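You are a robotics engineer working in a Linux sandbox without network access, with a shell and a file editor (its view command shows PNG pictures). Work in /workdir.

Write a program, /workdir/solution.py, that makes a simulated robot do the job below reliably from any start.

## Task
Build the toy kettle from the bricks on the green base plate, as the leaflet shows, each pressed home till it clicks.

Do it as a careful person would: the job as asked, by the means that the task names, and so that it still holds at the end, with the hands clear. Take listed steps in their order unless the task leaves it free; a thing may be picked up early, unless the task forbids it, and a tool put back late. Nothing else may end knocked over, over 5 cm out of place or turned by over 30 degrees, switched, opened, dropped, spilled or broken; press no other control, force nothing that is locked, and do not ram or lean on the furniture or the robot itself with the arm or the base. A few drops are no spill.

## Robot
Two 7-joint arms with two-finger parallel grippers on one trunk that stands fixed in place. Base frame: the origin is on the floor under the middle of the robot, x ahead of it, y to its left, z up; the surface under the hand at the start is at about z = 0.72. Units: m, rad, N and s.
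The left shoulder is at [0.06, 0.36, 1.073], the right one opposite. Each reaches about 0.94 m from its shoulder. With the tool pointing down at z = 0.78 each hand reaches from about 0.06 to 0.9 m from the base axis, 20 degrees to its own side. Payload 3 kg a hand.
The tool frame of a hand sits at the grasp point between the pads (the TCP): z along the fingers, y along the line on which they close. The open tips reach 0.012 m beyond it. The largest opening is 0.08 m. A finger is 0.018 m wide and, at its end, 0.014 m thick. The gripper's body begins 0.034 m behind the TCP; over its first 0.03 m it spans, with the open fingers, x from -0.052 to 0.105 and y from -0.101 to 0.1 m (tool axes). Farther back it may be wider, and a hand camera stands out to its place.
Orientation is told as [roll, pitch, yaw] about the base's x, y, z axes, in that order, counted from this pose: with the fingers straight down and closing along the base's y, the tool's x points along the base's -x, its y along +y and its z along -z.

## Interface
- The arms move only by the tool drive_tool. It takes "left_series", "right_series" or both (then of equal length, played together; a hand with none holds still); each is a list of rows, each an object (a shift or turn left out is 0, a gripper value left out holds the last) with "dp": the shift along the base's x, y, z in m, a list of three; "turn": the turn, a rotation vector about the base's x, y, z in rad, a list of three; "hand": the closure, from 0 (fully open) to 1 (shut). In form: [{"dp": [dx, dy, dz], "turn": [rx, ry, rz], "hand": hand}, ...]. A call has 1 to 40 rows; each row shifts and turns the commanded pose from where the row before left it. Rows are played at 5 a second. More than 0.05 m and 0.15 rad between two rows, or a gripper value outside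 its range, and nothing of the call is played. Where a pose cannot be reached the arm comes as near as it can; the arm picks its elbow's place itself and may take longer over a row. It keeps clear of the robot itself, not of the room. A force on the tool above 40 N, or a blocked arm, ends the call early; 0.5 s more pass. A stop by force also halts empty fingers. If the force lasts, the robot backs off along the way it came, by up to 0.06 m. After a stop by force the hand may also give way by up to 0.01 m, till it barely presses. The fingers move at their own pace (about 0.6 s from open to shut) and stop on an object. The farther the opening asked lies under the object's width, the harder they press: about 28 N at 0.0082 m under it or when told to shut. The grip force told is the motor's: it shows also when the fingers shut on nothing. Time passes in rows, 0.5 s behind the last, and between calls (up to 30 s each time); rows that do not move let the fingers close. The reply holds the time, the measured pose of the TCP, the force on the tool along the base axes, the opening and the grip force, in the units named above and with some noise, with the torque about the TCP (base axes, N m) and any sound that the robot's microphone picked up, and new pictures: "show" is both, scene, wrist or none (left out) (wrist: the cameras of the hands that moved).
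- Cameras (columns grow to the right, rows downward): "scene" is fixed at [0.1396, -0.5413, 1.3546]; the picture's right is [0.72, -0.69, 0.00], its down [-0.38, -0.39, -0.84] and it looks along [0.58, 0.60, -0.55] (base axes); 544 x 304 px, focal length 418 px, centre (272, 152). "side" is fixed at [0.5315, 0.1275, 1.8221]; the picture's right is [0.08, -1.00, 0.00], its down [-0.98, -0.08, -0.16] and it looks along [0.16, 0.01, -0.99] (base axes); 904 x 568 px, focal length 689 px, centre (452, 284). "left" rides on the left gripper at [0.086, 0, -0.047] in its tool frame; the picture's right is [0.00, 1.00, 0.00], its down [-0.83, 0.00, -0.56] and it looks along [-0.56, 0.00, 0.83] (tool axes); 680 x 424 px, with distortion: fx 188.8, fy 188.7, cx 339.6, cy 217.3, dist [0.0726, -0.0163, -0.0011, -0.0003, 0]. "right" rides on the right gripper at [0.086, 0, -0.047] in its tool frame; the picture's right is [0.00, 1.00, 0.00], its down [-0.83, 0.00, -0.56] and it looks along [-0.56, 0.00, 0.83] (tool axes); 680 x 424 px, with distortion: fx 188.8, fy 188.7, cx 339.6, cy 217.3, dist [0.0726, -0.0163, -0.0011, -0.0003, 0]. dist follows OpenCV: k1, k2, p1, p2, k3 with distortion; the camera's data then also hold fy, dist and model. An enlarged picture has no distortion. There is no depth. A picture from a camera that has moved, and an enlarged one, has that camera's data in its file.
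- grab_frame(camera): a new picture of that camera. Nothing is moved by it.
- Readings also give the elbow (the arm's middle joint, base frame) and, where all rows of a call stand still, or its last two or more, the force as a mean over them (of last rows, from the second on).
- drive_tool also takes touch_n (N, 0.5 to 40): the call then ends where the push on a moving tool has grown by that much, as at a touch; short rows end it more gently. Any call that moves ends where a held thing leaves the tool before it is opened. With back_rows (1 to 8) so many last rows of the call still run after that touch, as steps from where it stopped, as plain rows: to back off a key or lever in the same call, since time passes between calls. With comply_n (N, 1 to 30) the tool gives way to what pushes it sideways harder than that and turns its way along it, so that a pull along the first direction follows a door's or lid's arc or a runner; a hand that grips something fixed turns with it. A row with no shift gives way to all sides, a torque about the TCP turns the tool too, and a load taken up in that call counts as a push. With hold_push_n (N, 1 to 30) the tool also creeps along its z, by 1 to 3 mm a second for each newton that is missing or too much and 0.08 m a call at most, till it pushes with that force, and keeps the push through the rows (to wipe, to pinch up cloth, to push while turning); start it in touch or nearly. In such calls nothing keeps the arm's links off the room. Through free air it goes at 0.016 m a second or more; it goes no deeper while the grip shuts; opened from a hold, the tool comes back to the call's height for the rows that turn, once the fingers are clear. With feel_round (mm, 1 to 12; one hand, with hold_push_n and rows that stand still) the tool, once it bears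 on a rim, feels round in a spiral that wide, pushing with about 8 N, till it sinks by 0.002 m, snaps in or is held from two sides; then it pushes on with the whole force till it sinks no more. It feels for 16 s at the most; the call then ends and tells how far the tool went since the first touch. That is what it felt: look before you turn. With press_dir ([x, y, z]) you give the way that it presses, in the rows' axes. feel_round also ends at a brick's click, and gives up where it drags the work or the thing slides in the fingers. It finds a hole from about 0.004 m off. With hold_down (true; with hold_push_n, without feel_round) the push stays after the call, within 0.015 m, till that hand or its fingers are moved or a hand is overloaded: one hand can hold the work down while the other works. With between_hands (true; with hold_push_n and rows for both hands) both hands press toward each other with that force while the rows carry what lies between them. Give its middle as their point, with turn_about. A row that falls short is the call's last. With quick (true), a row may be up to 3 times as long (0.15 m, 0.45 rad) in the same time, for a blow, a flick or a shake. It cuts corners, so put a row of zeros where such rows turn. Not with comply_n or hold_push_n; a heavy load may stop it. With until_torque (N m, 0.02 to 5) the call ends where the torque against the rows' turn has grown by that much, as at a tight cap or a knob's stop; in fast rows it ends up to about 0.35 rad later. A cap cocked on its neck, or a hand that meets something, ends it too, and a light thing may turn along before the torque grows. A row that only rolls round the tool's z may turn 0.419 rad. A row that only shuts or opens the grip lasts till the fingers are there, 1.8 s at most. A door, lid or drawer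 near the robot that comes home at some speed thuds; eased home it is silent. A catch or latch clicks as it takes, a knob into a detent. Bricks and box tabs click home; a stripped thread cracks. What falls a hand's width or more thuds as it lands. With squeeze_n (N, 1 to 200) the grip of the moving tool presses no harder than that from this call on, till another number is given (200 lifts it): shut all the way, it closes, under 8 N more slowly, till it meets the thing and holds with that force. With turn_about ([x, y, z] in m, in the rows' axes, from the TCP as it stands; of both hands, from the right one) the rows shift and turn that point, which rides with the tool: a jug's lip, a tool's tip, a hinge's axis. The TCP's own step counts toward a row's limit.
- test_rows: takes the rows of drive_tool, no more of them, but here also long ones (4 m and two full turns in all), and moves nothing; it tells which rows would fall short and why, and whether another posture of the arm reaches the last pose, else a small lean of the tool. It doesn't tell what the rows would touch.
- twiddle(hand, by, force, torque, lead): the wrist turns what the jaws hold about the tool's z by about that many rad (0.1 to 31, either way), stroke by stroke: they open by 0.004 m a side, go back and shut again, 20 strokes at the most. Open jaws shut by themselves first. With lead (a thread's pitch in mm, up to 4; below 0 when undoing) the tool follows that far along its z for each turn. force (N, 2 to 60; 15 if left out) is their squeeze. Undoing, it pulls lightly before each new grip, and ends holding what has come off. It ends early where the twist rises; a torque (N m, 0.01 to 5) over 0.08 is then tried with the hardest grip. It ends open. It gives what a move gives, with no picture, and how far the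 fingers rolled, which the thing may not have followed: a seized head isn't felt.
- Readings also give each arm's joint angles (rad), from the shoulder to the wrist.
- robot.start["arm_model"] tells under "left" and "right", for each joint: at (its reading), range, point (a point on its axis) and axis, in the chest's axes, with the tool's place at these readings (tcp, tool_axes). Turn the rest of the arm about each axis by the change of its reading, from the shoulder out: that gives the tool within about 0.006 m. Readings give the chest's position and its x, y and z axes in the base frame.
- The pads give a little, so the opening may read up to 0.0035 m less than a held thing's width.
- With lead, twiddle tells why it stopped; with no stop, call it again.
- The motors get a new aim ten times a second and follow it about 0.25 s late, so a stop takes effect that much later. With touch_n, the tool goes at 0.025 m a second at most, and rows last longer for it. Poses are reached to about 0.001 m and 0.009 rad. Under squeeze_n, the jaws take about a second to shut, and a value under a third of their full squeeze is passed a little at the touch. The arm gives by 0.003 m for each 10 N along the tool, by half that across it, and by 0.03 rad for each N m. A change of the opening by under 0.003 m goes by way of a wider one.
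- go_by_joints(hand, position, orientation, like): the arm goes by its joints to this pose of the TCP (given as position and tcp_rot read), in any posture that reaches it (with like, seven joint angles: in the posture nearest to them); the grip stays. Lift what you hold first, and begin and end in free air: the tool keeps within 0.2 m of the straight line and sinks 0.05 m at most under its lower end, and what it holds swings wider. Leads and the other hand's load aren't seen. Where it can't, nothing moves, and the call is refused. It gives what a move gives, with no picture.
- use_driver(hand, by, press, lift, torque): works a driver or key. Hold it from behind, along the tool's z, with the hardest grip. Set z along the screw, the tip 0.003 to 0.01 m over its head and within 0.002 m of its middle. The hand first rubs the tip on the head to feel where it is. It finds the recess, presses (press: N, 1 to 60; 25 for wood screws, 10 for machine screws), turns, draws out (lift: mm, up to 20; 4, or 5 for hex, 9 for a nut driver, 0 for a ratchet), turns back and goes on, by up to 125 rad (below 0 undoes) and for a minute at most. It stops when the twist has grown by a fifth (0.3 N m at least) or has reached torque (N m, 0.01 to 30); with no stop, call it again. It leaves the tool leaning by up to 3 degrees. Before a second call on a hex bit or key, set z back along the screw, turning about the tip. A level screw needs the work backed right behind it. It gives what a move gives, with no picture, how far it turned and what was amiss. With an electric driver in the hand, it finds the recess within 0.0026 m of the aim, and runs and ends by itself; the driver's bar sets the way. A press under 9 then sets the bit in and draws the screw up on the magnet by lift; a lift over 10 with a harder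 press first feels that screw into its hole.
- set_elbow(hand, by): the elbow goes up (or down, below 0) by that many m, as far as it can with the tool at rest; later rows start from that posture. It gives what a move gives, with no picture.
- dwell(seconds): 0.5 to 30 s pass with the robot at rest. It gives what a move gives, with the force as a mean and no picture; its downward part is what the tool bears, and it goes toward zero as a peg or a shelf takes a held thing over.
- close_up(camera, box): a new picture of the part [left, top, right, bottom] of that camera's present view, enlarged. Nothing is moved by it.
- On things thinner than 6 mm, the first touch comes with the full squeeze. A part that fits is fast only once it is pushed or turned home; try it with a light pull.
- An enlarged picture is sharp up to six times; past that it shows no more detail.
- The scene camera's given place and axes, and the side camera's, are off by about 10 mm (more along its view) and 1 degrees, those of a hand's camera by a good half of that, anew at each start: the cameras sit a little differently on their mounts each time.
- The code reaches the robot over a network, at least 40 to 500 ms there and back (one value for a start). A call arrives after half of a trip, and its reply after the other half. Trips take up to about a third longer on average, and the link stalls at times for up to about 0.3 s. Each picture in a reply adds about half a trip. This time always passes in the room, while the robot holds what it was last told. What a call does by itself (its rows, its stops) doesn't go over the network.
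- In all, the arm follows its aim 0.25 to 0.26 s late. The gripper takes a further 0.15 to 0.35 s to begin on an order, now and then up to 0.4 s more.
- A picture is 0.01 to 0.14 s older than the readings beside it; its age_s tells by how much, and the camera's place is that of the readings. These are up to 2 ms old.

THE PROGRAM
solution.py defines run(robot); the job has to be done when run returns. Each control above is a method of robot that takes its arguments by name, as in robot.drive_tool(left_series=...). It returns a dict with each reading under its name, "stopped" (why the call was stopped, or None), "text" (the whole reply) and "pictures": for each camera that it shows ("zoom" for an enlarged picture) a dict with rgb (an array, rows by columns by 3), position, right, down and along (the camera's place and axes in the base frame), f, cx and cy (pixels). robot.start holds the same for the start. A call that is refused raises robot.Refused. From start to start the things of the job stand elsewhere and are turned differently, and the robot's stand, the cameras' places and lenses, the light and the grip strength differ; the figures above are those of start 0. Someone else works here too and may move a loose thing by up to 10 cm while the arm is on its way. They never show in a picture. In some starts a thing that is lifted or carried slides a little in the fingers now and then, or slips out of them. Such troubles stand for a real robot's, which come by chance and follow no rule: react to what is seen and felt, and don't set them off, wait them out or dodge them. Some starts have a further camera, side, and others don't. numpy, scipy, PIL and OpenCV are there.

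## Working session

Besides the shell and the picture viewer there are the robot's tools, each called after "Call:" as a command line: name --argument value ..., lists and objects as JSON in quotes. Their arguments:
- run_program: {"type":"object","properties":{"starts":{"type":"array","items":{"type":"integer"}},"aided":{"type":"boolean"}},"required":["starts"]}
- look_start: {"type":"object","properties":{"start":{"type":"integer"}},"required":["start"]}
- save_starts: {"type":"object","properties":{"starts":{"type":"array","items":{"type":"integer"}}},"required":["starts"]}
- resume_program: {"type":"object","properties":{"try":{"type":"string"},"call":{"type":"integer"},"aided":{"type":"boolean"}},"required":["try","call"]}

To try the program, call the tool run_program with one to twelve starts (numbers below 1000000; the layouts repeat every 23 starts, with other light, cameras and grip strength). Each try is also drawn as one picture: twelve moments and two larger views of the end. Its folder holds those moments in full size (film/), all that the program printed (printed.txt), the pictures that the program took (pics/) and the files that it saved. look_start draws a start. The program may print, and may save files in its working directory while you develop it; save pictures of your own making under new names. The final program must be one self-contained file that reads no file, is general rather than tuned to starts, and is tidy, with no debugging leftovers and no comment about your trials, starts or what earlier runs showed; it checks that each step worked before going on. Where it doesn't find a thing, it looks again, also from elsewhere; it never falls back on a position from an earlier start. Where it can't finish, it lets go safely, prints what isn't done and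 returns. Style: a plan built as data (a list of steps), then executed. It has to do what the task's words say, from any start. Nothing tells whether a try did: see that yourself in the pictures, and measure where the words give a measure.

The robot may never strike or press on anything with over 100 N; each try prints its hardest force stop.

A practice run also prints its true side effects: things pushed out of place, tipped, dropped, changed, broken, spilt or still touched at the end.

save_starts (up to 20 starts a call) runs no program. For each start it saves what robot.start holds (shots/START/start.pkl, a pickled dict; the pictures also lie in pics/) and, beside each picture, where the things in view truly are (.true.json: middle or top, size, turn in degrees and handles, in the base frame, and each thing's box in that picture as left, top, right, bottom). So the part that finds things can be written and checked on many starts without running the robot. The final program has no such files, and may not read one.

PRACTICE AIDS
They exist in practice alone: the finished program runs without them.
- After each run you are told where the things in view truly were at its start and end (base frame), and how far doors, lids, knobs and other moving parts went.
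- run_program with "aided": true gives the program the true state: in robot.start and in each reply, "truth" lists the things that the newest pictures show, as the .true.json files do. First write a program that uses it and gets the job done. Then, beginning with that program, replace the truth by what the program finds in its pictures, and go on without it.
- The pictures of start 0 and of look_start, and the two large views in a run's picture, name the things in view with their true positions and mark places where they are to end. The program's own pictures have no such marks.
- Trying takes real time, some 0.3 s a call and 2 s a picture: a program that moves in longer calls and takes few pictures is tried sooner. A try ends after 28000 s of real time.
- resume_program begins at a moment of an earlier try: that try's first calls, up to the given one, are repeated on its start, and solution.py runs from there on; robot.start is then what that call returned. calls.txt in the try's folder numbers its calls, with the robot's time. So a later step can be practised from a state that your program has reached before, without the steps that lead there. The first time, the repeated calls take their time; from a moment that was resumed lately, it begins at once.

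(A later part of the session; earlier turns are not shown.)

```bash
cd /workdir && cat src/g_job.py
```

```text
# ---------------------------------------------------------------------------- the job

TRIES = 8
TROUBLES = (Setback, ValueError, IndexError, cv2.error)     # a fit may also break down on a useless picture
PATIENCE = 2000.0       # seconds after which the job is given up
WIGGLE = 0.0025
SPOUT_RIGHT = rot_z(-np.pi / 2)
AS_GRIPPED = np.array([0.01, 0.0005, 0.0002, 0.005, 0.005, 0.005])
SLID = np.array([0.01, 0.0005, 0.005, 0.005, 0.2, 0.005])
SEATED = np.array([0.001, 0.001, 0.005, 0.001, 0.001, 0.02])
CALIBRATION_VIEWS = {"left": [(20, 0, 0), (-40, 20, 0), (-90, 0, 0), (-135, 0, 0), (-70, -15, -20)],
                     "right": [(40, 0, 0), (100, 0, 0)]}
LOOKOUTS = {"left": [(0.68, 0.30, 0), (0.72, 0.40, -90), (0.68, 0.12, 0), (0.74, 0.22, 80)],
            "right": [(0.68, -0.12, 0), (0.70, -0.26, 90), (0.68, -0.32, 0), (0.70, -0.10, -60)]}
SEARCH_OFFSETS = 0.0008 * np.array([(0, 0), (0, 0), (1, 0), (-1, 0), (0, 1), (0, -1),
                                    (1, 1), (-1, -1), (1, -1), (-1, 1)])


def patch_of_table(x, y, level, half_x, half_y):
    return np.array([(x + a * half_x, y + b * half_y, level) for a, b in product((-1, 1), repeat=2)])


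class Job:
    def __init__(self, robot):
        self.link = Link(robot)
        self.left, self.right = self.hands = Hand(self.link, "left"), Hand(self.link, "right")
        self.table = Table(self.left.arm, self.right.arm)
        self.home = None
        self.clicks_due = {}
        self.deadline = self.link.reading["t"] + PATIENCE

    # ------------------------------------------------------------------------ getting about

    def rest_pose(self, hand):
        return tool_pose([0.66, 0.39 * hand.arm.sign, self.table.level + 0.22], 0)

    def travel(self, hand, goal, opening=None):
        if self.link.reading["t"] > self.deadline:
            raise Setback("the job has taken too long")
        other = self.right if hand is self.left else self.left
        if np.linalg.norm(other.pose[:3, 3] - self.rest_pose(other)[:3, 3]) > 0.03:
            self.move(other, self.rest_pose(other))
        if abs(hand.elbow_error) > ELBOW_PLAY and not hand.held and hand.reaching_out:
            hand.rise(max(self.table.level + 0.16 - hand.aim[2, 3], 0.0))
            hand.tuck_elbow()
        self.move(hand, goal, opening)

    def move(self, hand, goal, opening=None):
        opening = None if hand.held else opening
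        widest = max(hand.opening, opening or 0.0)
        first, *rest = self.table.route(hand.arm, hand.aim, goal, widest, hand.held)
        if first[2, 3] > hand.aim[2, 3] + 0.002 and opening is not None:
            hand.follow([first])
        hand.follow([first, *rest], opening)

    def lookout(self, hand, number):
        x, y, yaw = LOOKOUTS[hand.side][number]
        self.travel(hand, tool_pose([x, y, self.table.level + 0.25], np.radians(yaw)), WIDEST)
        return hand.look(patch_of_table(0.76, y, self.table.level, 0.2, 0.25))

    # ------------------------------------------------------------------------ looking

    def sight_plate(self):
        """The base plate as seen from the first lookout that shows it."""
        table = self.table
        axes = SPOUT_RIGHT if table.plate is None else table.plate[:3, :3]
        for number, hand in product(range(4), [hand for hand in self.hands if not hand.held]):
            plate = find_plate(self.lookout(hand, number), table.level, axes, table.built, FAIR)
            if plate:
                return plate
        raise Setback("the base plate is nowhere to be seen")

    def calibrate_cameras(self):
        table = self.table
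        plate, sightings = self.sight_plate(), []
        plate.pose[2, 3] = table.level
        for hand in self.hands:
            for angles in CALIBRATION_VIEWS[hand.side]:
                self.travel(hand, hand.facing(plate.centre, 0.24, *np.radians(angles)))
                view = hand.look(plate.hull, 0.025)
                seen = find_plate(view, table.level, SPOUT_RIGHT, least=0.7)
                if seen:
                    sightings.append((hand.side, view, seen))
        sides = [side for side, _, _ in sightings]
        if sides.count("left") < 4 or "right" not in sides:
            raise Setback("too few good views of the base plate")
        seats, pose, misfit = calibrate(sightings)
        if misfit > 0.9:
            raise Setback("the views of the base plate disagree")
        for hand in self.hands:
            hand.seat = seats[hand.side]
        table.level = pose[2, 3]
        table.plate = self.home = Part(BASE, pose).turned_like(SPOUT_RIGHT).pose

    def locate_leaflet(self):
        table = self.table
        for ahead, apart in ((0.68, 0.15), (0.62, 0.10), (0.66, 0.22)):
            views = []
            for hand in self.hands[::-1]:
                y = table.plate[1, 3] + hand.arm.sign * apart
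                self.travel(hand, tool_pose([ahead, y, table.level + 0.24], 0, np.radians(-30)), WIDEST)
                views.append(hand.look(patch_of_table(1.05, table.plate[1, 3], table.level + 0.05, 0.2, 0.3), 0.05))
            table.leaflet = find_leaflet(views, table.level, Part(BASE, table.plate))
            if table.leaflet is not None:
                table.fixed = leaflet_points(table.leaflet)
                table.edge = find_table_edge(self.lookout(self.left, 0), table.level)
                return
        raise Setback("the leaflet is nowhere to be seen")

    @property
    def screens(self):
        return [leaflet_points(self.table.leaflet, 0.03)]

    def parts_in(self, view, least=SURE):
        table = self.table
        return [part for part in find_parts(view, table.level, table.model, self.screens, table.loose, least)
                if part.stray or not any(part.shape is other.shape and part.overlaps(other) for other in table.doubted)]

    def inspect(self, hand, points, margin):
        """Look closely at a place, and bring the list of loose parts up to date with what is there."""
        table = self.table
        view = hand.look(points, margin)
        cut_off = [part for part in table.loose if not view.shows(part, 0.8)]
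        found = [part for part in self.parts_in(view)
                 if not any(part.shape is not other.shape and part.overlaps(other) for other in cut_off)]
        unseen = [part for part in table.loose if not any(part.overlaps(other) for other in found)
                  and not (view.shows(part, 0.9, table.model) and view.share(part) < 0.2)]
        wanted = [brick.shape for brick in table.wanted]
        table.loose = []
        for part in found + unseen:
            if part.shape in wanted:
                wanted.remove(part.shape)
                table.loose.append(part)
        return [part for part in found if part in table.loose]

    def scan(self, number, thorough):
        """Look for missing parts from one lookout of each hand."""
        table = self.table
        for hand in self.hands:
            if not table.missing:
                return
            for hint in self.parts_in(self.lookout(hand, number), LIKELY):
                if not any(hint.shape is part.shape and hint.overlaps(part) for part in table.loose):
                    self.inspect(hand, hint.hull, 0.03)
            middle = LOOKOUTS[hand.side][number][1]
            for x, y in product((0.84, 0.74, 0.64), middle + np.array([0, -0.13, 0.13])):
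                if thorough and table.missing:
                    self.inspect(hand, patch_of_table(x, y, table.level + 0.01, 0.07, 0.085), 0.0)

    def suspect_places(self, shape, number):
        """Where a part may have fallen: where its colour shows with no known cause, and on the model."""
        table = self.table
        spots = [part.centre for part in table.doubted if part.shape is shape and shape.colour == "white"]
        for hand in self.hands:
            view = self.lookout(hand, number)
            mask = unexplained(view, shape.colour, table.model + table.loose, self.screens)
            for patch in patches(view, mask) if shape.colour != "white" else ():
                spot = view.on_level(np.argwhere(patch).mean(axis=0)[::-1], table.level + 0.012)
                if (table.edge < spot[0] < 1.0 and abs(spot[1]) < 0.65
                        and all(np.linalg.norm(spot - other) > 0.04 for other in spots)):
                    spots.append(spot)
        places = [patch_of_table(*spot, *[shape.half[0]] * 2) for spot in spots[:3]]
        on_model = not spots or min(np.linalg.norm(spot - table.plate[:3, 3]) for spot in spots) < 0.12
        places.insert(0 if on_model else len(places), np.vstack([part.hull for part in table.model]))
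        return places

    def search_fallen(self, number):
        """Look from all round for missing parts that lie askew or on other things."""
        table = self.table
        for shape in table.missing:
            for points in self.suspect_places(shape, number):
                middle = (points.min(axis=0) + points.max(axis=0)) / 2
                hand = self.left if middle[1] > -0.05 else self.right
                views = []
                for yaw in np.radians(np.array([60, -5, -70, -135]) - 20 * number) * hand.arm.sign:
                    tool = hand.facing(middle, 0.23, yaw, np.radians(-12))
                    if table.free(hand.arm, tool, WIDEST, table.obstacles(), 0.03):
                        self.travel(hand, tool, WIDEST)
                        views.append(hand.look(points, 0.04))
                stray = find_stray(views, shape, table.level, table.model + table.loose, self.screens)
                if stray:
                    table.loose.append(stray)
                    break

    def survey(self):
        """Look from one place after another until all loose parts are known."""
        self.scan(0, thorough=False)
        for number in range(4):
            self.scan(number, thorough=True)
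            if number < 2:
                self.search_fallen(number)
        if self.table.missing:
            raise Setback(f"the {self.table.missing[0].name} is nowhere to be seen")

    def look_at_model(self, hand):
        return hand.look(np.vstack([part.hull for part in self.table.model]))

    def measure_model(self, view, others=(), doubtful=None):
        """Take the model's pose from a view, which has to show it close to where it was expected."""
        table = self.table
        others, bricks = [*others, *table.loose], [brick for brick in table.built if brick is not doubtful]
        seen = fit_model(view, table.plate, bricks, others)
        if seen.quality < FAIR or stud_off(view, seen, bricks, others):
            raise Setback("the model is not where it was")
        table.plate = levelled(seen.pose, table.level)

    def check_model(self, hand):
        view = self.look_at_model(hand)
        self.measure_model(view, [Part(hand.held.shape, view.tool @ hand.held.pose)] if hand.held else [])

    def refind_model(self):
        """Find the model anew, wherever it has got to. Returns its shift."""
        table, hand = self.table, self.right if self.left.held else self.left
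        before = seen = Part(BASE, table.plate)
        for _ in range(3):
            yaw = heading(seen.turned_like(rot_z(-hand.arm.sign * np.pi / 2)).pose)
            self.travel(hand, hand.facing(seen.centre, 0.24, yaw))
            found = find_plate(hand.look(seen.hull, 0.06), table.level, before.pose[:3, :3], table.built, FAIR)
            table.plate = levelled((found or seen).pose, table.level)
            with suppress(Setback):
                self.check_model(hand)
                return table.plate[:3, 3] - before.pose[:3, 3]
            table.plate = before.pose
            seen = self.sight_plate()
        raise Setback("the model cannot be made out")

    # ------------------------------------------------------------------------ handling

    def look_again(self, hand, part):
        """The part as a close look shows it now, or None if it is not seen so."""
        table = self.table
        for seen in self.inspect(hand, part.hull, 0.035):
            if seen.shape is part.shape and seen.overlaps(part):
                return seen
        if part.stray and part in table.loose:
            return part
        table.loose = [other for other in table.loose if other is not part]
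        table.doubted.append(part)
        return None

    def take(self, hand, part, grip):
        table, name = self.table, part.shape.name
        self.travel(hand, shifted(part.pose @ grip.before, HOVER * UP), grip.opening)
        seen = self.look_again(hand, part)
        if not seen:
            raise Setback(f"the {name} is not where it was")
        table.doubted = [other for other in table.doubted if other.shape is not part.shape]
        pose = seen.turned_like(part.pose[:3, :3]).pose
        tool, up = pose @ grip.before, seen.top_side
        if (angle_between(pose, part.pose) > 0.2 or hand.arm.posture(tool)[0] < 0.002
                or gripper_gap(tool, grip.opening, table.obstacles(seen)) < 0.0005):
            raise Setback(f"the {name} lies otherwise than it seemed")
        above = min(np.ptp(seen.hull @ up), DEEPEST_GRIP) + 0.004
        hand.follow([shifted(tool, above * up)])
        landed = hand.lower(above, 5.0, 0.004, up)
        table.loose.remove(seen)
        if landed:
            if hand.pose[2, 3] > tool[2, 3] + 0.004:
                raise Setback(f"the fingers landed on something at the {name}")
            hand.rise(0.001)
        hand.set_fingers(0.0)
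        if not grip.width - 0.005 < hand.opening < grip.width + 0.004:
            raise Setback(f"the fingers missed the {name}")
        miss = apply(inverse(hand.pose), tool[:3, 3]) * [1, 0, 1]
        hand.held = Part(part.shape, frame(miss) @ inverse(grip.after))

    def lay(self, hand, place):
        """Lay the held part on the table. If it is then not seen there, the next survey finds it."""
        laid = Part(hand.held.shape, place, stray=place[2, 2] < 0.99)
        self.travel(hand, shifted(place @ inverse(hand.held.pose), 0.034 * UP))
        self.inspect(hand, laid.hull, 0.02)
        if footprint_gap(laid, self.table.loose) < 0.004:
            raise Setback("the place for the part is no longer free")
        hand.lower(0.034 + 0.004, 3.0, 0.003)
        hand.let_go()
        if laid.top_side[2] > 0.99 and laid.hull[:, 2].min() < self.table.level + 0.004:
            self.table.loose.append(laid)
        self.look_again(hand, laid)

    def slide_plate(self, goal):
        """Slide the model over the table under the fingertips."""
        table, hand = self.table, self.left
        for _ in range(3):
            shift = goal[:3, 3] - table.plate[:3, 3]
            if np.linalg.norm(shift) < 0.012:
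                return
            touch = next(filter(None, (table.sliding_touch(share * shift) for share in (1, 0.85, 0.7, 0.5))), None)
            if not touch:
                raise Setback("there is no place to touch the model")
            on_plate = inverse(table.plate) @ touch[0]
            self.travel(hand, shifted(touch[0], HOVER * UP), touch[1])
            self.check_model(hand)
            tool = table.plate @ on_plate
            while not hand.arm.reaches(shifted(tool, shift), 0.008):
                shift = 0.9 * shift
            hand.follow([shifted(tool, 0.008 * UP)])
            if not hand.lower(0.014, 3.0):
                raise Setback("the fingertips missed the model")
            pushed = shifted(hand.aim, -0.003 * UP)
            hand.play([pushed, *hand.arm.between(pushed, shifted(pushed, shift), 0.005, 0.1)])
            table.plate = shifted(table.plate, (hand.pose[:3, 3] - tool[:3, 3]) * [1, 1, 0])
            table.forget_strays()
            hand.rise(HOVER)
            self.refind_model()

    def make_ready(self):
        """Lay parts within easy reach, and draw the plate in where it lies too far out."""
        table = self.table
        for _ in range(3 * len(table.wanted) + 6):
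            self.survey()
            if relay := table.next_relay():
                part, arm, grip, place = relay
                hand = self.left if arm is table.builder else self.right
                table.tried[grip] += part.stray
                self.take(hand, part, grip)
                self.lay(hand, place)
            elif table.plate_way():
                if any(footprint_gap(part, table.plate_way()[1:]) < 0.002 for part in table.loose if not part.stray):
                    raise Setback("parts lie in the way of the base plate")
                self.slide_plate(table.working_place())
            elif any(np.linalg.norm(part.centre - table.plate[:3, 3]) < HAND_ROOM + 0.04
                     for part, brick in table.awkward() if part.stray or brick is table.wanted[0]):
                table.extra_spare += 0.04
                if table.extra_spare > 0.13:
                    raise Setback("a part by the model cannot be reached")
            else:
                return
        raise Setback("the parts do not get within reach")

    # ------------------------------------------------------------------------ building

    def measure_load(self, view):
        """See how the part sits in the fingers; it may have slid there."""
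        hand = self.left

        def fitted(x, z, pitch, freedom):
            pose = view.tool @ frame([x, 0, z], rot([0, pitch, 0])) @ hand.held.pose
            return fit(view, [Part(hand.held.shape, pose)], self.table.model, freedom, view.tool[:3, :3], 0.002)

        seen, slid = fitted(0, 0, 0, AS_GRIPPED), [fitted(0, 0, 0, SLID)]
        if max(seen.quality, slid[0].quality) < 0.7:
            slides = product(np.arange(-3, 4) * 0.004, (0, 0.004, 0.008), (-0.2, 0, 0.2))
            slid += [fitted(*slide, SLID) for slide in slides]
        seen = max([seen, *slid], key=lambda part: part.quality + 0.07 * (part is seen))
        if seen.quality < FAIR:
            raise Setback(f"the {seen.shape.name} is not as it should be in the fingers")
        hand.held = replace(seen, pose=inverse(view.tool) @ seen.pose)
        return seen

    def look_at_load(self, *parts):
        hand = self.left
        load = Part(hand.held.shape, hand.pose @ hand.held.pose)
        return hand.look(np.vstack([part.hull for part in (load, *parts)]), 0.018)

    def aim_at(self, place):
        """Measure the load and the model in one close view."""
        table, view = self.table, self.look_at_load(place)
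        seen = fit(view, table.model, [self.measure_load(view), *table.loose])
        if seen.quality < FAIR:
            raise Setback("the model is not where it was")
        table.plate = levelled(seen.pose, table.level)

    def model_hangs(self, brick):
        """After a small lift: whether the model came along. If not, the aim is taken anew."""
        table = self.table
        load, view = self.measure_load(self.look_at_load()), self.look_at_model(self.left)
        lift = load.pose[:3, 3] - brick.on(table.plate).pose[:3, 3] - ENGAGED * UP
        seen = max((fit_model(view, shifted(table.plate, share * lift), table.built, [load], ANY_WAY)
                    for share in (0, 1)), key=lambda part: part.quality)
        if seen.quality < FAIR or brick.on(seen.pose).pose[2, 3] - brick.on(table.plate).pose[2, 3] > lift[2] / 2:
            return True
        self.measure_model(view, [load])
        return False

    def seat(self, brick):
        """Bring the held part on to its studs, and press it down as far as the grip allows."""
        table, hand = self.table, self.left
        beside = [other for other in table.built if other.layer == brick.layer
                  and footprint_gap(brick.on(table.plate), [other.on(table.plate)]) < 0.002]
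        away = sum(np.sign(brick.column - other.column) for other in beside) * 0.0025
        above = max([other.shape.height for other in beside], default=0.0) + STUD_HEIGHT + 0.006
        top = max(part.hull[:, 2].max() for part in table.model) - brick.on(table.plate).pose[2, 3]

        def tool(height, along=0.0, across=0.0):
            place = shifted(brick.on(table.plate).pose, table.plate[:3, :3] @ [along, across, height])
            return place @ inverse(hand.held.pose)

        if np.linalg.norm(difference(hand.aim, tool(ENGAGED)) * [1, 1, 1, 0.03, 0.03, 0.03]) > 0.004:
            self.travel(hand, tool(top + 0.024, away))
            self.measure_load(self.look_at_load())
            self.check_model(hand)
            hand.follow([tool(above, away)])
            self.aim_at(brick.on(table.plate))
            if beside:
                hand.follow([tool(above, away)])
                hand.lower(above - STUD_HEIGHT - 0.003, 4.0, 0.004)
                if hand.pose[2, 3] > tool(STUD_HEIGHT + 0.006)[2, 3]:
                    raise Setback(f"the {brick.shape.name} met something on its way down")
        for along, across in SEARCH_OFFSETS:
            hand.follow([tool(STUD_HEIGHT + 0.0015, along, across)])
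            height = hand.press(20.0, 0.0015, tool(0)[2, 3], WIGGLE)
            if self.clicked(brick) or height < ENGAGED / 2:
                return
            hand.follow([tool(STUD_HEIGHT + 0.005)])
            if self.model_hangs(brick):
                hand.lower(0.012, 5.0)
                return
        raise Setback(f"the {brick.shape.name} does not find its studs")

    def clicked(self, brick):
        return self.link.clicks >= self.clicks_due[brick]

    def over(self, brick, height, along=0.0):
        """The tool with its tips at a height over a brick's place."""
        return brick.on(self.table.plate).pose @ tool_pose([brick.grip + along, 0, height + TIP], np.pi * brick.turned)

    def stands_proud(self, brick):
        """Whether a brick that was set is seen higher than its place."""
        table, hand = self.table, self.left
        self.travel(hand, self.over(brick, brick.tips + HOVER))
        view = self.look_at_model(hand)
        self.measure_model(view, [brick.on(table.plate)], brick)
        place = brick.on(table.plate)
        seen = max((fit(view, [replace(place, pose=shifted(place.pose, z * UP))], table.model[:-1], SEATED, reach=0.002)
                    for z in (0, ENGAGED)), key=lambda part: part.quality)
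        off = seen.pose[:3, 3] - place.pose[:3, 3]
        if seen.quality < FAIR or np.linalg.norm(off[:2]) > 0.002:
            table.built.remove(brick)
            raise Setback(f"the {brick.shape.name} is not in its place")
        return off[2] > ENGAGED / 2

    def press_home(self, brick):
        """Press a part that sits on its studs with the closed fingertips, here and there, until it clicks."""
        hand, top = self.left, brick.shape.box[1, 2]
        end = np.clip(brick.shape.half[0] - PITCH, 0.0, 2 * PITCH)
        for along in (0.0, -end, end, 0.0):
            hand.follow([self.over(brick, top + 0.012, along)], 0.0)
            hand.follow([self.over(brick, top + 0.005, along)])
            height = hand.press(37.0 if end > PITCH else 25.0, 0.002, self.over(brick, top)[2, 3])
            hand.rise(0.012)
            if self.clicked(brick) and height < ENGAGED / 2:
                return

    def build(self, brick):
        table, hand = self.table, self.left
        if brick not in table.built:
            self.make_ready()
            pick = table.direct_pick(brick, table.loose, table.plate)
            if not pick:
                raise Setback(f"the {brick.shape.name} cannot be reached")
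            self.take(hand, *pick)
            self.clicks_due.setdefault(brick, max(self.link.clicks, len(table.built)) + 1)
            self.seat(brick)
            table.built.append(brick)
            hand.let_go()
        if not self.stands_proud(brick) and self.clicked(brick):
            return
        self.press_home(brick)
        if self.stands_proud(brick):
            table.built.remove(brick)
            table.loose.append(Part(brick.shape, shifted(brick.on(table.plate).pose, ENGAGED * UP), stray=True))
            raise Setback(f"the {brick.shape.name} does not go down")
        if not self.clicked(brick):
            raise Setback(f"the {brick.shape.name} does not click")

    def put_plate_back(self):
        if np.linalg.norm(self.home[:2, 3] - self.table.plate[:2, 3]) > 0.03:
            self.slide_plate(self.home)
        if np.linalg.norm(self.home[:2, 3] - self.table.plate[:2, 3]) > 0.04:
            raise Setback("the model does not slide back")

    def withdraw(self):
        for hand in self.hands:
            self.move(hand, self.rest_pose(hand), WIDEST)

    # ------------------------------------------------------------------------ after a setback

    def get_clear(self):
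        for hand in self.hands:
            if hand.pose[2, 3] < self.table.level + 0.12:
                if hand.held:
                    hand.rise(HOVER)
                else:
                    hand.let_go()

    def empty_hands(self):
        for hand in self.hands:
            if hand.held:
                self.lay(hand, self.table.parking(hand.arm, hand.aim, hand.held, hand.opening))

    def recover(self):
        """Get clear, see where the model is, and lay down what is held."""
        self.get_clear()
        if self.table.plate is not None:
            jump = self.refind_model()
            if np.linalg.norm(jump) > 0.002:
                self.table.forget_strays()
            if np.linalg.norm(jump) > 0.03:
                self.home = shifted(self.home, jump)
        self.empty_hands()

    def give_up(self):
        self.deadline = np.inf
        for action in (self.get_clear, self.empty_hands):
            with suppress(*TROUBLES):
                action()
        for hand in self.hands:
            with suppress(*TROUBLES):
                if hand.held:
                    hand.lower(hand.pose[2, 3] - self.table.level, 3.0, 0.004)
                    hand.let_go()
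                self.move(hand, self.rest_pose(hand), WIDEST)


PLAN = [
    ("calibrate the hand cameras on the base plate", Job.calibrate_cameras, ()),
    ("locate the leaflet", Job.locate_leaflet, ()),
    ("find the loose parts", Job.survey, ()),
    ("bring the parts and the plate within reach", Job.make_ready, ()),
    *((f"set the {brick.shape.name} at column {brick.column + 1}", Job.build, (brick,)) for brick in KETTLE),
    ("slide the model back to where the plate lay", Job.put_plate_back, ()),
    ("take the hands away", Job.withdraw, ()),
]


def run(robot):
    job = Job(robot)
    for number, (name, action, arguments) in enumerate(PLAN):
        for attempt in range(TRIES):
            try:
                if attempt:
                    job.recover()
                action(job, *arguments)
                break
            except TROUBLES as trouble:
                print(f"Setback while trying to {name}: {trouble}")
        else:
            job.give_up()
            print("Not done:", "; ".join(name for name, _, _ in PLAN[number:]))
            return
    print("The kettle is built.")
```

```bash
cd /workdir && cat tmp/kin.py && echo ------- && cat tmp/t42.py && echo ------ && cat tmp/t32.py && echo ----- && cat tmp/t33.py && echo ---- && cat tmp/ed.py && cat tmp/sum.sh && cat dev_tail.py
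```

```text
exec(open('/workdir/tmp/v.py').read().split("if __name__")[0])
S=pickle.load(open('/workdir/shots/0/start.pkl','rb')); M=S['arm_model']['left']
AT=np.array(M['at']); PT=np.array(M['point'])+[0,0,1.073]; AX=unit(np.array(M['axis'])); RG=np.array(M['range'])
T0=frame(np.array(M['tcp'])+[0,0,1.073],Rotation.from_matrix(np.array(M['tool_axes']).T).as_matrix())
ARM=Arm('left',np.array([.06,.36,1.073]))
def fk(q):
    R=np.eye(3); t=np.zeros(3); P=[];Ax=[]; Rs=rot(AX*(q-AT)[:,None])
    for i in range(7):
        P.append(R@PT[i]+t); Ax.append(R@AX[i]); t=R@(PT[i]-Rs[i]@PT[i])+t; R=R@Rs[i]
    T=frame(t,R)@T0; P=np.array(P); Ax=np.array(Ax)
    return T,np.vstack([np.cross(Ax,T[:3,3]-P).T,Ax.T]),P[3]
def step(q,goal,W=np.ones(7),n=2,pull=None):
    for k in range(n):
        T,J,_=fk(q); e=difference(goal,T); Jw=J*W; Ji=W[:,None]*(Jw.T@np.linalg.inv(Jw@Jw.T+1e-5*np.eye(6)))
        q=q+Ji@e
        if pull is not None and k==0: q=q+(np.eye(7)-Ji@J)@pull(q)
    return q
def go(q,goal,**k):
    for t in ARM.between(fk(q)[0],goal,0.015,0.06): q=step(q,t,**k)
    return q
def old_err(q):
    T,_,e=fk(q); tool=T
    line = unit(tool[:3, 3] - FLANGE * tool[:3, 2] - ARM.shoulder); left = unit(np.cross(UP, line))
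    lean = np.arctan2((e - ARM.shoulder) @ left, (e - ARM.shoulder) @ np.cross(line, left))
    return lean + 0.11 * ARM.posture(tool)[1] + 0.7 * tool[:3, 2] @ left+0.3
def with_err(q,err,f=old_err):
    T=fk(q)[0]
    for _ in range(12):
        n=np.linalg.svd(fk(q)[1])[2][-1]; g=(f(q+1e-3*n)-f(q))/1e-3; d=np.clip((err-f(q))/g,-.3,.3)
        q=step(q+d*n,T)
        if abs(d)<2e-3: break
    return q
Q0=go(AT,tool_pose([.68,.3,.97],0))
-------
exec(open('/workdir/tmp/v.py').read().split("if __name__")[0])
rows=pickle.load(open('/workdir/tmp/elbow.pkl','rb'))
A={'l':Arm('left',np.array([.06,.36,1.073])),'r':Arm('right',np.array([.06,-.36,1.073]))}
def elbow(arm,tool,err):
    fingers=tool[:3,2]; flange=tool[:3,3]-FLANGE*fingers-arm.shoulder
    wrist=flange-WRIST_OFFSET*unit(flange-flange@fingers*fingers); span=np.linalg.norm(wrist)
    line=unit(flange); left=unit(np.cross(UP,line))
    lean=ELBOW_LEAN+err-0.11*arm.posture(tool)[1]-0.7*arm.sign*fingers@left
    a=min((UPPER_ARM**2+span**2-FOREARM**2)/(2*span),UPPER_ARM); r=np.sqrt(UPPER_ARM**2-a*a)
    return arm.sign*a*wrist[1]/span+r*np.sin(lean)*left[1], r, lean
E=[]
for d,s,seg,tool,y,err,n in rows:
    p,r,lean=elbow(A[s],tool,err); E.append((A[s].sign*y-0.36,p,r,lean,err))
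E=np.array(E); d=E[:,0]-E[:,1]; print(d.mean(),d.std(),np.percentile(d,[0,1,5,50,95,99,100]))
k=E[:,0]>0.0; print(k.sum(),np.percentile(d[k],[0,1,5,50,95,99,100])*1e3)
# drift of the error
X=[];Y=[];I=[]
def feat(arm,t):
    f=t[:3,2]; line=unit(t[:3,3]-FLANGE*f-arm.shoulder); left=unit(np.cross(UP,line)); out=np.cross(left,UP)
    return np.array([arm.posture(t)[1],arm.sign*f@left,f@out,arm.sign*np.arctan2(line[1],line[0]),arm.posture(t)[0]])
for a,b in zip(rows,rows[1:]):
    if a[:3]==b[:3] and a[1]=='l':
        fa,fb=feat(A['l'],a[3]),feat(A['l'],b[3]); X.append(fb-fa); Y.append(b[5]-a[5]); I.append((b[0],b[6],fa,fb,a[5],b[5],elbow(A['l'],b[3],a[5])[0],b[4]-.36))
X=np.array(X);Y=np.array(Y); c=np.linalg.lstsq(X,Y,rcond=None)[0]; print(len(Y),Y.std(),c,(Y-X@c).std())
D=np.array([(i[7]-i[6]) for i in I]); K=np.array([i[7]>0 for i in I]); print('pred err mm',np.percentile(D,[0,1,5,50,95,99,100])*1e3,np.percentile(D[K],[0,1,5,50,95,99,100])*1e3)
for j in np.argsort(-D*K)[:12]: print(*I[j])
------
exec(open('/workdir/tmp/t6.py').read().split("if __name__")[0])
def disturb(t,rng):
    for _ in range(200):
        p=t.loose[rng.integers(len(t.loose))]; a=rng.uniform(0,7); d=rng.uniform(.05,.1)
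        q=Part(p.shape,frame(p.pose[:3,3]+d*np.array([np.cos(a),np.sin(a),0]),rot_z(heading(p.pose)+rng.uniform(-.45,.45))))
        others=[o for o in t.loose if o is not p]+t.model
        if footprint_gap(q,others)>0.004 and q.hull[:,0].min()>0.585 and q.centre[0]<0.94 and abs(q.centre[1])<0.49 and box_gap(q.pose,q.shape.box[None],t.fixed)>0.01 \
           and min(np.linalg.norm(q.centre[:2]-[.06,s]) for s in (.36,-.36))<0.885:
            p.pose=q.pose; return f'[{p.shape.name[:12]} {q.centre[0]:.3f} {q.centre[1]:.3f} {np.degrees(heading(q.pose)):.0f}]'
    return ''
def play(s,seed=None):
    t=table(s); msg=[]; rng=np.random.default_rng(seed); when=-1 if seed is None else rng.choice([0,0,0,1,2,3,5,7])
    for k,b in enumerate(KETTLE):
        if k==when: msg.append(disturb(t,rng))
        for _ in range(30):
            r=t.next_relay()
            if r:
                p,arm,g,place=r; blocker=not any(p is q for q,_ in t.awkward())
                msg.append(f"{arm.side[0].upper()}{'!' if blocker else ':'}{p.shape.name.split()[0][0]}{p.shape.name.split()[1][-5:]}{gdesc(g)}"); p.pose=place
            elif t.plate_way():
                if any(footprint_gap(p,t.plate_way()[1:])<0.002 for p in t.loose): return False,msg+['INWAY'],t
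                w=t.working_place(); msg.append(f'drag{np.linalg.norm(w-t.plate)*1e3:.0f}'); t.plate=w
            elif any(br is t.wanted[0] and footprint_gap(p,t.model)<0.06 for p,br in t.awkward()):
                t.extra_spare+=0.04
                if t.extra_spare>0.13: return False,msg+['BYMODEL'],t
            else: break
        else: return False,msg+['LOOP'],t
        pk=t.direct_pick(b,t.loose,t.plate)
        if not pk: return False,msg+['FAIL '+b.shape.name],t
        t.loose.remove(pk[0]); t.built.append(b); msg.append('.' if pk[1].cost==0 else '*')
    return True,msg,t
if __name__=='__main__':
    a,b=int(sys.argv[1]),int(sys.argv[2])
    for i in range(a,b):
        ok,msg,t=play(i%23,None if i<23 else i); m=' '.join(msg).replace('. ','.')
        if not ok or '!' in m or i==22: print(i,ok,m,flush=True)
    print('done')
-----
exec(open('/workdir/tmp/t32.py').read().split("if __name__=='__main__':\n    a,b")[0])
for i in range(30,33): print(' '.join(play(i%23,i)[1]))
def disturb(t,rng):
    far=max(t.loose,key=lambda p:p.pose[0,3]) if rng.random()<.6 else t.loose[rng.integers(len(t.loose))]; m=''
    for n in range(2):
      for _ in range(400):
        p=t.loose[rng.integers(len(t.loose))]; a=rng.uniform(0,7); d=rng.uniform(.03,.09)
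        q=Part(p.shape,frame(far.pose[:3,3]+d*np.array([np.cos(a),np.sin(a),0]),rot_z(rng.uniform(0,7))))
        others=[o for o in t.loose if o is not p]+t.model
        if p is not far and footprint_gap(q,others)>0.002 and q.hull[:,0].min()>0.585 and q.centre[0]<0.93 and abs(q.centre[1])<0.49 and box_gap(q.pose,q.shape.box[None],t.fixed)>0.01 \
           and min(np.linalg.norm(q.centre[:2]-[.06,s]) for s in (.36,-.36))<0.87:
            p.pose=q.pose; m+=f'[{p.shape.name[:12]} {q.centre[0]:.3f} {q.centre[1]:.3f} {np.degrees(heading(q.pose)):.0f}]'; break
    return m
if len(sys.argv)>2:
  n=0
  for i in range(int(sys.argv[1]),int(sys.argv[2])):
    ok,msg,t=play(i%23,i); m=' '.join(msg).replace('. ','.'); n+='!' in m
    if not ok: print(i,ok,m,flush=True)
  print('done',n)
----

def sub(path, old, new, count=1):
    path='/workdir/src/'+path if '/' not in path else path
    s=open(path).read()
    assert s.count(old)>=1, (path, old)
    assert count!=1 or s.count(old)==1, (path, old, s.count(old))
    open(path,'w').write(s.replace(old,new))
def between(path, start, end, new):
    path='/workdir/src/'+path if '/' not in path else path
    s=open(path).read(); i=s.index(start); j=s.index(end,i) if end else len(s)
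    open(path,'w').write(s[:i]+new+s[j:])
#!/bin/bash
# tmp/sum.sh RUN: key lines of a log
W=260 ./L $1 $2 $3 | grep -E "PRINT [A-Z]|STRAY| take | lay |END|Error|force on|blocked" | sed -E 's/PRINT //; s/Setback while trying to/!/; s/two-by-/x/g; s/ brick//g' | cut -c1-${C:-170}


# ======== development only
import pickle as _pickle, time as _time, builtins as _b, traceback as _tb, os as _os
_T0=_time.time(); _WATCH=2400
_log=open('log.txt','w'); _depth=[0]; _link=[None]; _n=[0]
np.set_printoptions(suppress=True,linewidth=200,precision=2)
def _L(*a):
    t=_link[0].reading['t'] if _link[0] else 0
    _log.write(f'{t:6.1f} #{_n[0]} '+' '*_depth[0]+' '.join(str(x) for x in a)+'\n'); _log.flush()
def print(*a):
    _L('PRINT',*a)
    import sys
    if sys.exc_info()[0] not in (None,Setback): _L('Error',_tb.format_exc()); _b.print('Error',_tb.format_exc()[-500:])
    if a[0][0].isupper() and not ((_DROP or _TUMBLE) and (a[0].startswith('Drop') or 'dropped' in a[0])): _b.print(' '.join(map(str,a)).replace('Setback while trying to','!').replace(' brick','').replace('two-by-','x')[:110])
def _d(x):
    if isinstance(x,Part): return f'<{x.shape.name[:14]} {x.pose[:3,3]*1e3} {np.degrees(heading(x.pose)):.1f} q{x.quality:.2f}>'
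    if isinstance(x,Brick): return f'<{x.shape.name[:14]} c{x.column}>'
    if isinstance(x,Hand): return x.side
    if isinstance(x,Grip): return f'<grip c{x.cost:.1f} {x.before[:3,3]*1e3} sw{np.degrees(swing_and_yaw(x.before)[0]).round()} y{np.degrees(swing_and_yaw(x.before)[1]):.0f} o{x.opening*1e3:.0f}>'
    if isinstance(x,np.ndarray) and x.shape==(4,4): return f'{x[:3,3]*1e3} {np.degrees(heading(x)):.1f}'
    if isinstance(x,np.ndarray) and x.size>6: return '..'
    if isinstance(x,(list,tuple)): return '['+' '.join(_d(y) for y in x)+']'
    if isinstance(x,(View,Job)): return ''
    if isinstance(x,float): return f'{x:.4f}'
    return str(x)
def _wrap(cls,name,after=None):
    f=getattr(cls,name)
    def g(self,*a,**k):
        _L(name,*[_d(x) for x in a]); _depth[0]+=1
        try:
            r=f(self,*a,**k)
            if r is not None or after: _L('->',_d(r) if r is not None else '',after(self,*a) if after else '')
            return r
        finally: _depth[0]-=1
    setattr(cls,name,g)
    for i,p in enumerate(PLAN):
        if p[1] is f: PLAN[i]=(p[0],g,p[2])
def _rel(job,brick,*a):
    h=job.left
    if not h.held: return ''
    e=inverse(brick.on(job.table.plate).pose)@h.pose@h.held.pose
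    return f'rel {e[:3,3]*1e3} rot {np.degrees(rotvec(e[:3,:3]))} held {h.held.pose[:3,3]*1e3} {np.degrees(rotvec(h.held.pose[:3,:3]@rot([0,np.pi,0]))) if abs(h.held.pose[0,0]+1)<.5 else ""}'
_job=[None]; _brick=[None]
for _m in 'stands_proud calibrate_cameras locate_leaflet sight_plate refind_model lay slide_plate press_home recover inspect take build seat'.split():
    if hasattr(Job,_m): _wrap(Job,_m)
_wrap(Job,'aim_at',lambda j,*a:_rel(j,_brick[0])); _wrap(Job,'search_fallen');  _wrap(Job,'model_hangs',_rel); _wrap(Job,'measure_model',lambda s,*a:_d(s.table.plate))
_seat=Job.seat
def _seat2(self,brick,*a):
    if _DROP and brick not in _dropped:
        _dropped.append(brick)
        if not _rng: _rng.append(np.random.default_rng(int(abs(self.table.level)*1e9)%100000))
        g=_rng[0]
        if g.random()<_DROP:
            t=self.table; h=self.left; top=max(p.hull[:,2].max() for p in t.model)-brick.on(t.plate).pose[2,3]
            goal=shifted(brick.on(t.plate).pose,UP*(top+0.024))@inverse(h.held.pose)
            way=unit((goal[:3,3]-h.aim[:3,3])*[1,1,0]); d=g.choice([0,0.008,0.018,0.03,0.05,0.07])
            self.travel(h,shifted(goal,-way*(d+0.03))); n=KETTLE.index(brick); print(f'Drop {n} {d}'); h.held=None
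            h.play([shifted(goal,-way*(d+0.03-0.01*i)) for i in (1,2,3,3,3)],0.2); h.set_fingers(0.001)
            raise Setback('dropped')
    _brick[0]=brick
    try: return _seat(self,brick,*a)
    finally: _brick[0]=None
Job.seat=_seat2
_init=Job.__init__
def _init2(self,robot): _init(self,robot); _job[0]=self; _link[0]=self.left.link
Job.__init__=_init2
_drive=Link.drive
def _drive2(self,**k):
    r=_drive(self,**k)
    h=_job[0].left if 'left_series' in k else _job[0].right; rows=k[h.side+'_series']
    ex=[l.replace('the force on the tool changed by as much as was asked','TOUCH').replace('; the commanded pose is now the measured one','')[:150] for l in r['text'].split('\n') if not l.startswith(('t:','left_','right_','chest')) and 'joints allow' not in l and not (l.startswith('stops so far') and len(l)<18) and l.strip()]
    e=h.pose@inverse(h.aim)
    _L('.',h.side[0],len(rows),{a:b for a,b in k.items() if 'series' not in a} or '',h.pose[:3,3]*1e3,'err',(h.pose[:3,3]-h.aim[:3,3])*1e3,np.degrees(rotvec(e[:3,:3])),'F',r[h.side+'_force'],f'o{h.opening*1e3:.1f}',f"el{r[h.side+'_elbow'][1]:.2f}/{h.elbow_error:.2f}",
       _rel(_job[0],_brick[0]).split(' held')[0] if _brick[0] else '',*ex)
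    return r
Link.drive=_drive2
_look=Hand.look; _views=[]
def _look2(self,*a,**k):
    _nf[0]=0; v=_look(self,*a,**k); _L('look',self.side,f'v{len(_views)}',f'f{v.focal:.0f}')
    _views.append(dict(truth=_truth[0],side=self.side,given=v.given,pose=v.pose,focal=v.focal,middle=v.middle,tool=v.tool,occ=v.occluders,opening=self.opening,
        jpg=cv2.imencode('.jpg',v.raw[:,:,::-1],[cv2.IMWRITE_JPEG_QUALITY,97,cv2.IMWRITE_JPEG_SAMPLING_FACTOR,cv2.IMWRITE_JPEG_SAMPLING_FACTOR_444])[1],plate=_job[0].table.plate,built=len(_job[0].table.built),level=_job[0].table.level,
        held=None if not self.held else (LOOSE_SHAPES.index(self.held.shape),self.held.pose),loose=[(LOOSE_SHAPES.index(p.shape),p.pose) for p in _job[0].table.loose]))
    return v
Hand.look=_look2
_vinit=View.__init__
def _vinit2(self,p,*a,**k): _vinit(self,p,*a,**k); self.raw=p['rgb']
View.__init__=_vinit2
_fit=fit; _nf=[0]
def fit(view,parts,*a,**k):
    r=_fit(view,parts,*a,**k)
    if _brick[0] and r.quality>0.5 and r.shape is not BASE and _nf[0]<4: _nf[0]+=1; _L('fit',r.shape.name[:10],f'q{r.quality:.2f}',(r.pose[:3,3]-parts[0].pose[:3,3])*1e3)
    return r
_wrap(Hand,'tuck_elbow',lambda h:f'{h.elbow_error:.2f}')
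class _Proxy:
    def __init__(s,r): s._r=r; s.start=r.start; s.Refused=r.Refused
    def __getattr__(s,name):
        def f(**k):
            if _time.time()-_T0>_WATCH: raise RuntimeError('WATCHDOG')
            r=getattr(s._r,name)(**k); _n[0]+=1; return r
        return f
def _enc(x):
    if isinstance(x,Part): return ('Part',_enc(x.shape),x.pose,x.quality,x.evidence,x.stray)
    if isinstance(x,Shape): return ('Shape',((BASE,)+LOOSE_SHAPES).index(x))
    if isinstance(x,Brick): return ('Brick',KETTLE.index(x))
    if isinstance(x,list): return [_enc(y) for y in x]
    if isinstance(x,dict): return {_enc(k):v for k,v in x.items()}
    return x
def _dec(x):
    if isinstance(x,tuple) and x and isinstance(x[0],str):
        if x[0]=='Part': return Part(_dec(x[1]),*x[2:])
        if x[0]=='Shape': return ((BASE,)+LOOSE_SHAPES)[x[1]]
        if x[0]=='Brick': return KETTLE[x[1]]
    if isinstance(x,list): return [_dec(y) for y in x]
    if isinstance(x,dict): return {_dec(k):v for k,v in x.items()}
    return x
_states={}; _step=[0]
def _snap(job):
    keep=lambda o:{k:_enc(v) for k,v in vars(o).items() if not isinstance(v,(Link,Arm,Hand,Table,tuple)) and k not in('lens','fixed','tried','deadline')}
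    _states[_n[0]]=dict(step=_step[0],job=keep(job),table=keep(job.table),left=keep(job.left),right=keep(job.right),
        clicks=job.link.clicks,lens={h.side:{**h.lens,'rgb':h.lens['rgb'].shape} for h in job.hands})
    _L('SNAP',_n[0],'step',_step[0])
_take=Job.take
def _take2(self,*a,**k):
    _snap(self); return _take(self,*a,**k)
Job.take=_take2
def _stepper(i,f):
    def g(job,*a):
        _step[0]=i; _snap(job); return f(job,*a)
    return g
for _i,_p in enumerate(PLAN): PLAN[_i]=(_p[0],_stepper(_i,_p[1]),_p[2])
_press=Hand.press
def _press2(self,force,gap,floor,wiggle=0.0):
    if wiggle and _OFF and len(_job[0].table.built) not in _seen:
        _seen.append(len(_job[0].table.built))
        a=len(_job[0].table.built)*2.4; d=_OFF*np.array([np.cos(a),np.sin(a),0]); _L('OFFSET',d*1e3); self.follow([shifted(self.aim,d)])
    r=_press(self,force,gap,floor,wiggle); _L('PRINT','seat' if wiggle else 'home',self.link.clicks,round(r*1e3,2))
    if wiggle and _ENG:
        load=Part(self.held.shape,self.pose@self.held.pose); self.look(load.hull,0.022); _L('ENGAGED VIEW',len(_views)-1)
    return r
Hand.press=_press2
_seen=[]; _OFF=0; _ENG=False; _DROP=0; _dropped=[]; _rng=[]; _truth=[None]
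_listen=Link.listen
def _listen2(self,reply):
    _listen(self,reply)
    if reply.get('pictures') and reply.get('truth'): _truth[0]=reply['truth']
Link.listen=_listen2
_fm=fit_model
def fit_model(*a,**k):
    r=_fm(*a,**k); _L('PRINT model',round(r.quality,2)); return r
_fs=find_stray
def find_stray(views,shape,*a):
    t=_time.process_time(); r=_fs(views,shape,*a); tr=_truth[0] or []; tr=tr['things'] if isinstance(tr,dict) else tr
    odd=[(x['name'][:16],x['centre'],x['yaw'],x['tilt']) for x in tr if x['name'][:3]==shape.name[:3]]
    _L('STRAY',shape.name,f'v{len(_views)-len(views)}..{len(_views)-1}',f'{_time.process_time()-t:.0f}s',None if not r else f'{r.centre*1e3} face {r.face} tilt {np.degrees(np.arccos(r.pose[2,2])):.0f} q{r.quality:.2f} e{r.evidence:.0f}',odd)
    return r
_TUMBLE=0
def _tumble(job):
    t=job.table; g=np.random.default_rng(int(abs(t.level)*1e9)%100000); h=job.left
    for k in range(_TUMBLE):
        job.make_ready(); cand=[(p,gr) for p in t.loose for gr in carrying_grips(p.shape)[:4] if t.free(h.arm,p.pose@gr.before,gr.opening,t.obstacles(p))]
        shp=LOOSE_SHAPES[(int(abs(t.level)*1e9)+2*k)%7] if g.random()<0.75 else SLOPE
        cand=[c for c in cand if c[0].shape is shp] or cand; p,gr=cand[0]; job.take(h,p,gr)
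        pts=cKDTree(t.obstacles()[:,:2]); xy=max(product(np.arange(.68,.79,.02),np.arange(.15,.4,.02)),key=lambda s:pts.query(s)[0])
        for _ in range(200):
            T=tool_pose([*xy,t.level+0.11],g.uniform(0,7),g.uniform(0.9,1.3)*(not p.shape.long),g.uniform(.95,1.15)*p.shape.long*g.choice([-1,1]))
            if h.arm.reaches(T,0.02) and T[1,2]>0.3 and lowest(T,HAND_BOXES)>t.level+0.035: break
        job.travel(h,T); h.set_fingers(0.07); h.rise(0.08); print(f'Drop tumble {p.shape.name}'); t.doubted.append(Part(p.shape,frame([*xy,t.level]))) if p.shape is WHITE else 0
        for a in range(5):
            try:
                if a: job.recover()
                job.make_ready(); _b.print(f'ok {p.shape.name[:12]} t{job.link.reading["t"]:.0f}'); break
            except Setback as e: print(f'Setback {e}')
        else: _b.print('FAILED',p.shape.name); return
if _TUMBLE: del PLAN[4:]; PLAN.append(('tumble',_stepper(4,_tumble),()))
_RESUME=None
#RESUME
_run=run
def run(robot):
    t0=_time.time(); robot=_Proxy(robot)
    if _RESUME:
        import base64
        n,st=_pickle.loads(base64.b64decode(_RESUME)); _n[0]=n
        robot.start={**robot.start,'pictures':{k:{**v,'rgb':np.zeros(v['rgb'],np.uint8)} for k,v in st['lens'].items()}}
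        del PLAN[:st['step']]
        def _init3(self,robot):
            _init2(self,robot)
            for o,k in ((self,'job'),(self.table,'table'),(self.left,'left'),(self.right,'right')):
                for a,b in st[k].items(): setattr(o,a,_dec(b))
            _dropped.extend(KETTLE); self.link.clicks=st.get('clicks',len(self.table.built))
            if self.table.leaflet is not None: self.table.fixed=leaflet_points(self.table.leaflet)
        Job.__init__=_init3
    try: _run(robot)
    except Exception: _L(_tb.format_exc()); _b.print(_tb.format_exc()[-900:])
    finally:
        _L('END real',round(_time.time()-t0),'cpu',round(_time.process_time())); _pickle.dump(_views,open('views.pkl','wb')); _pickle.dump(_states,open('states.pkl','wb'))
```

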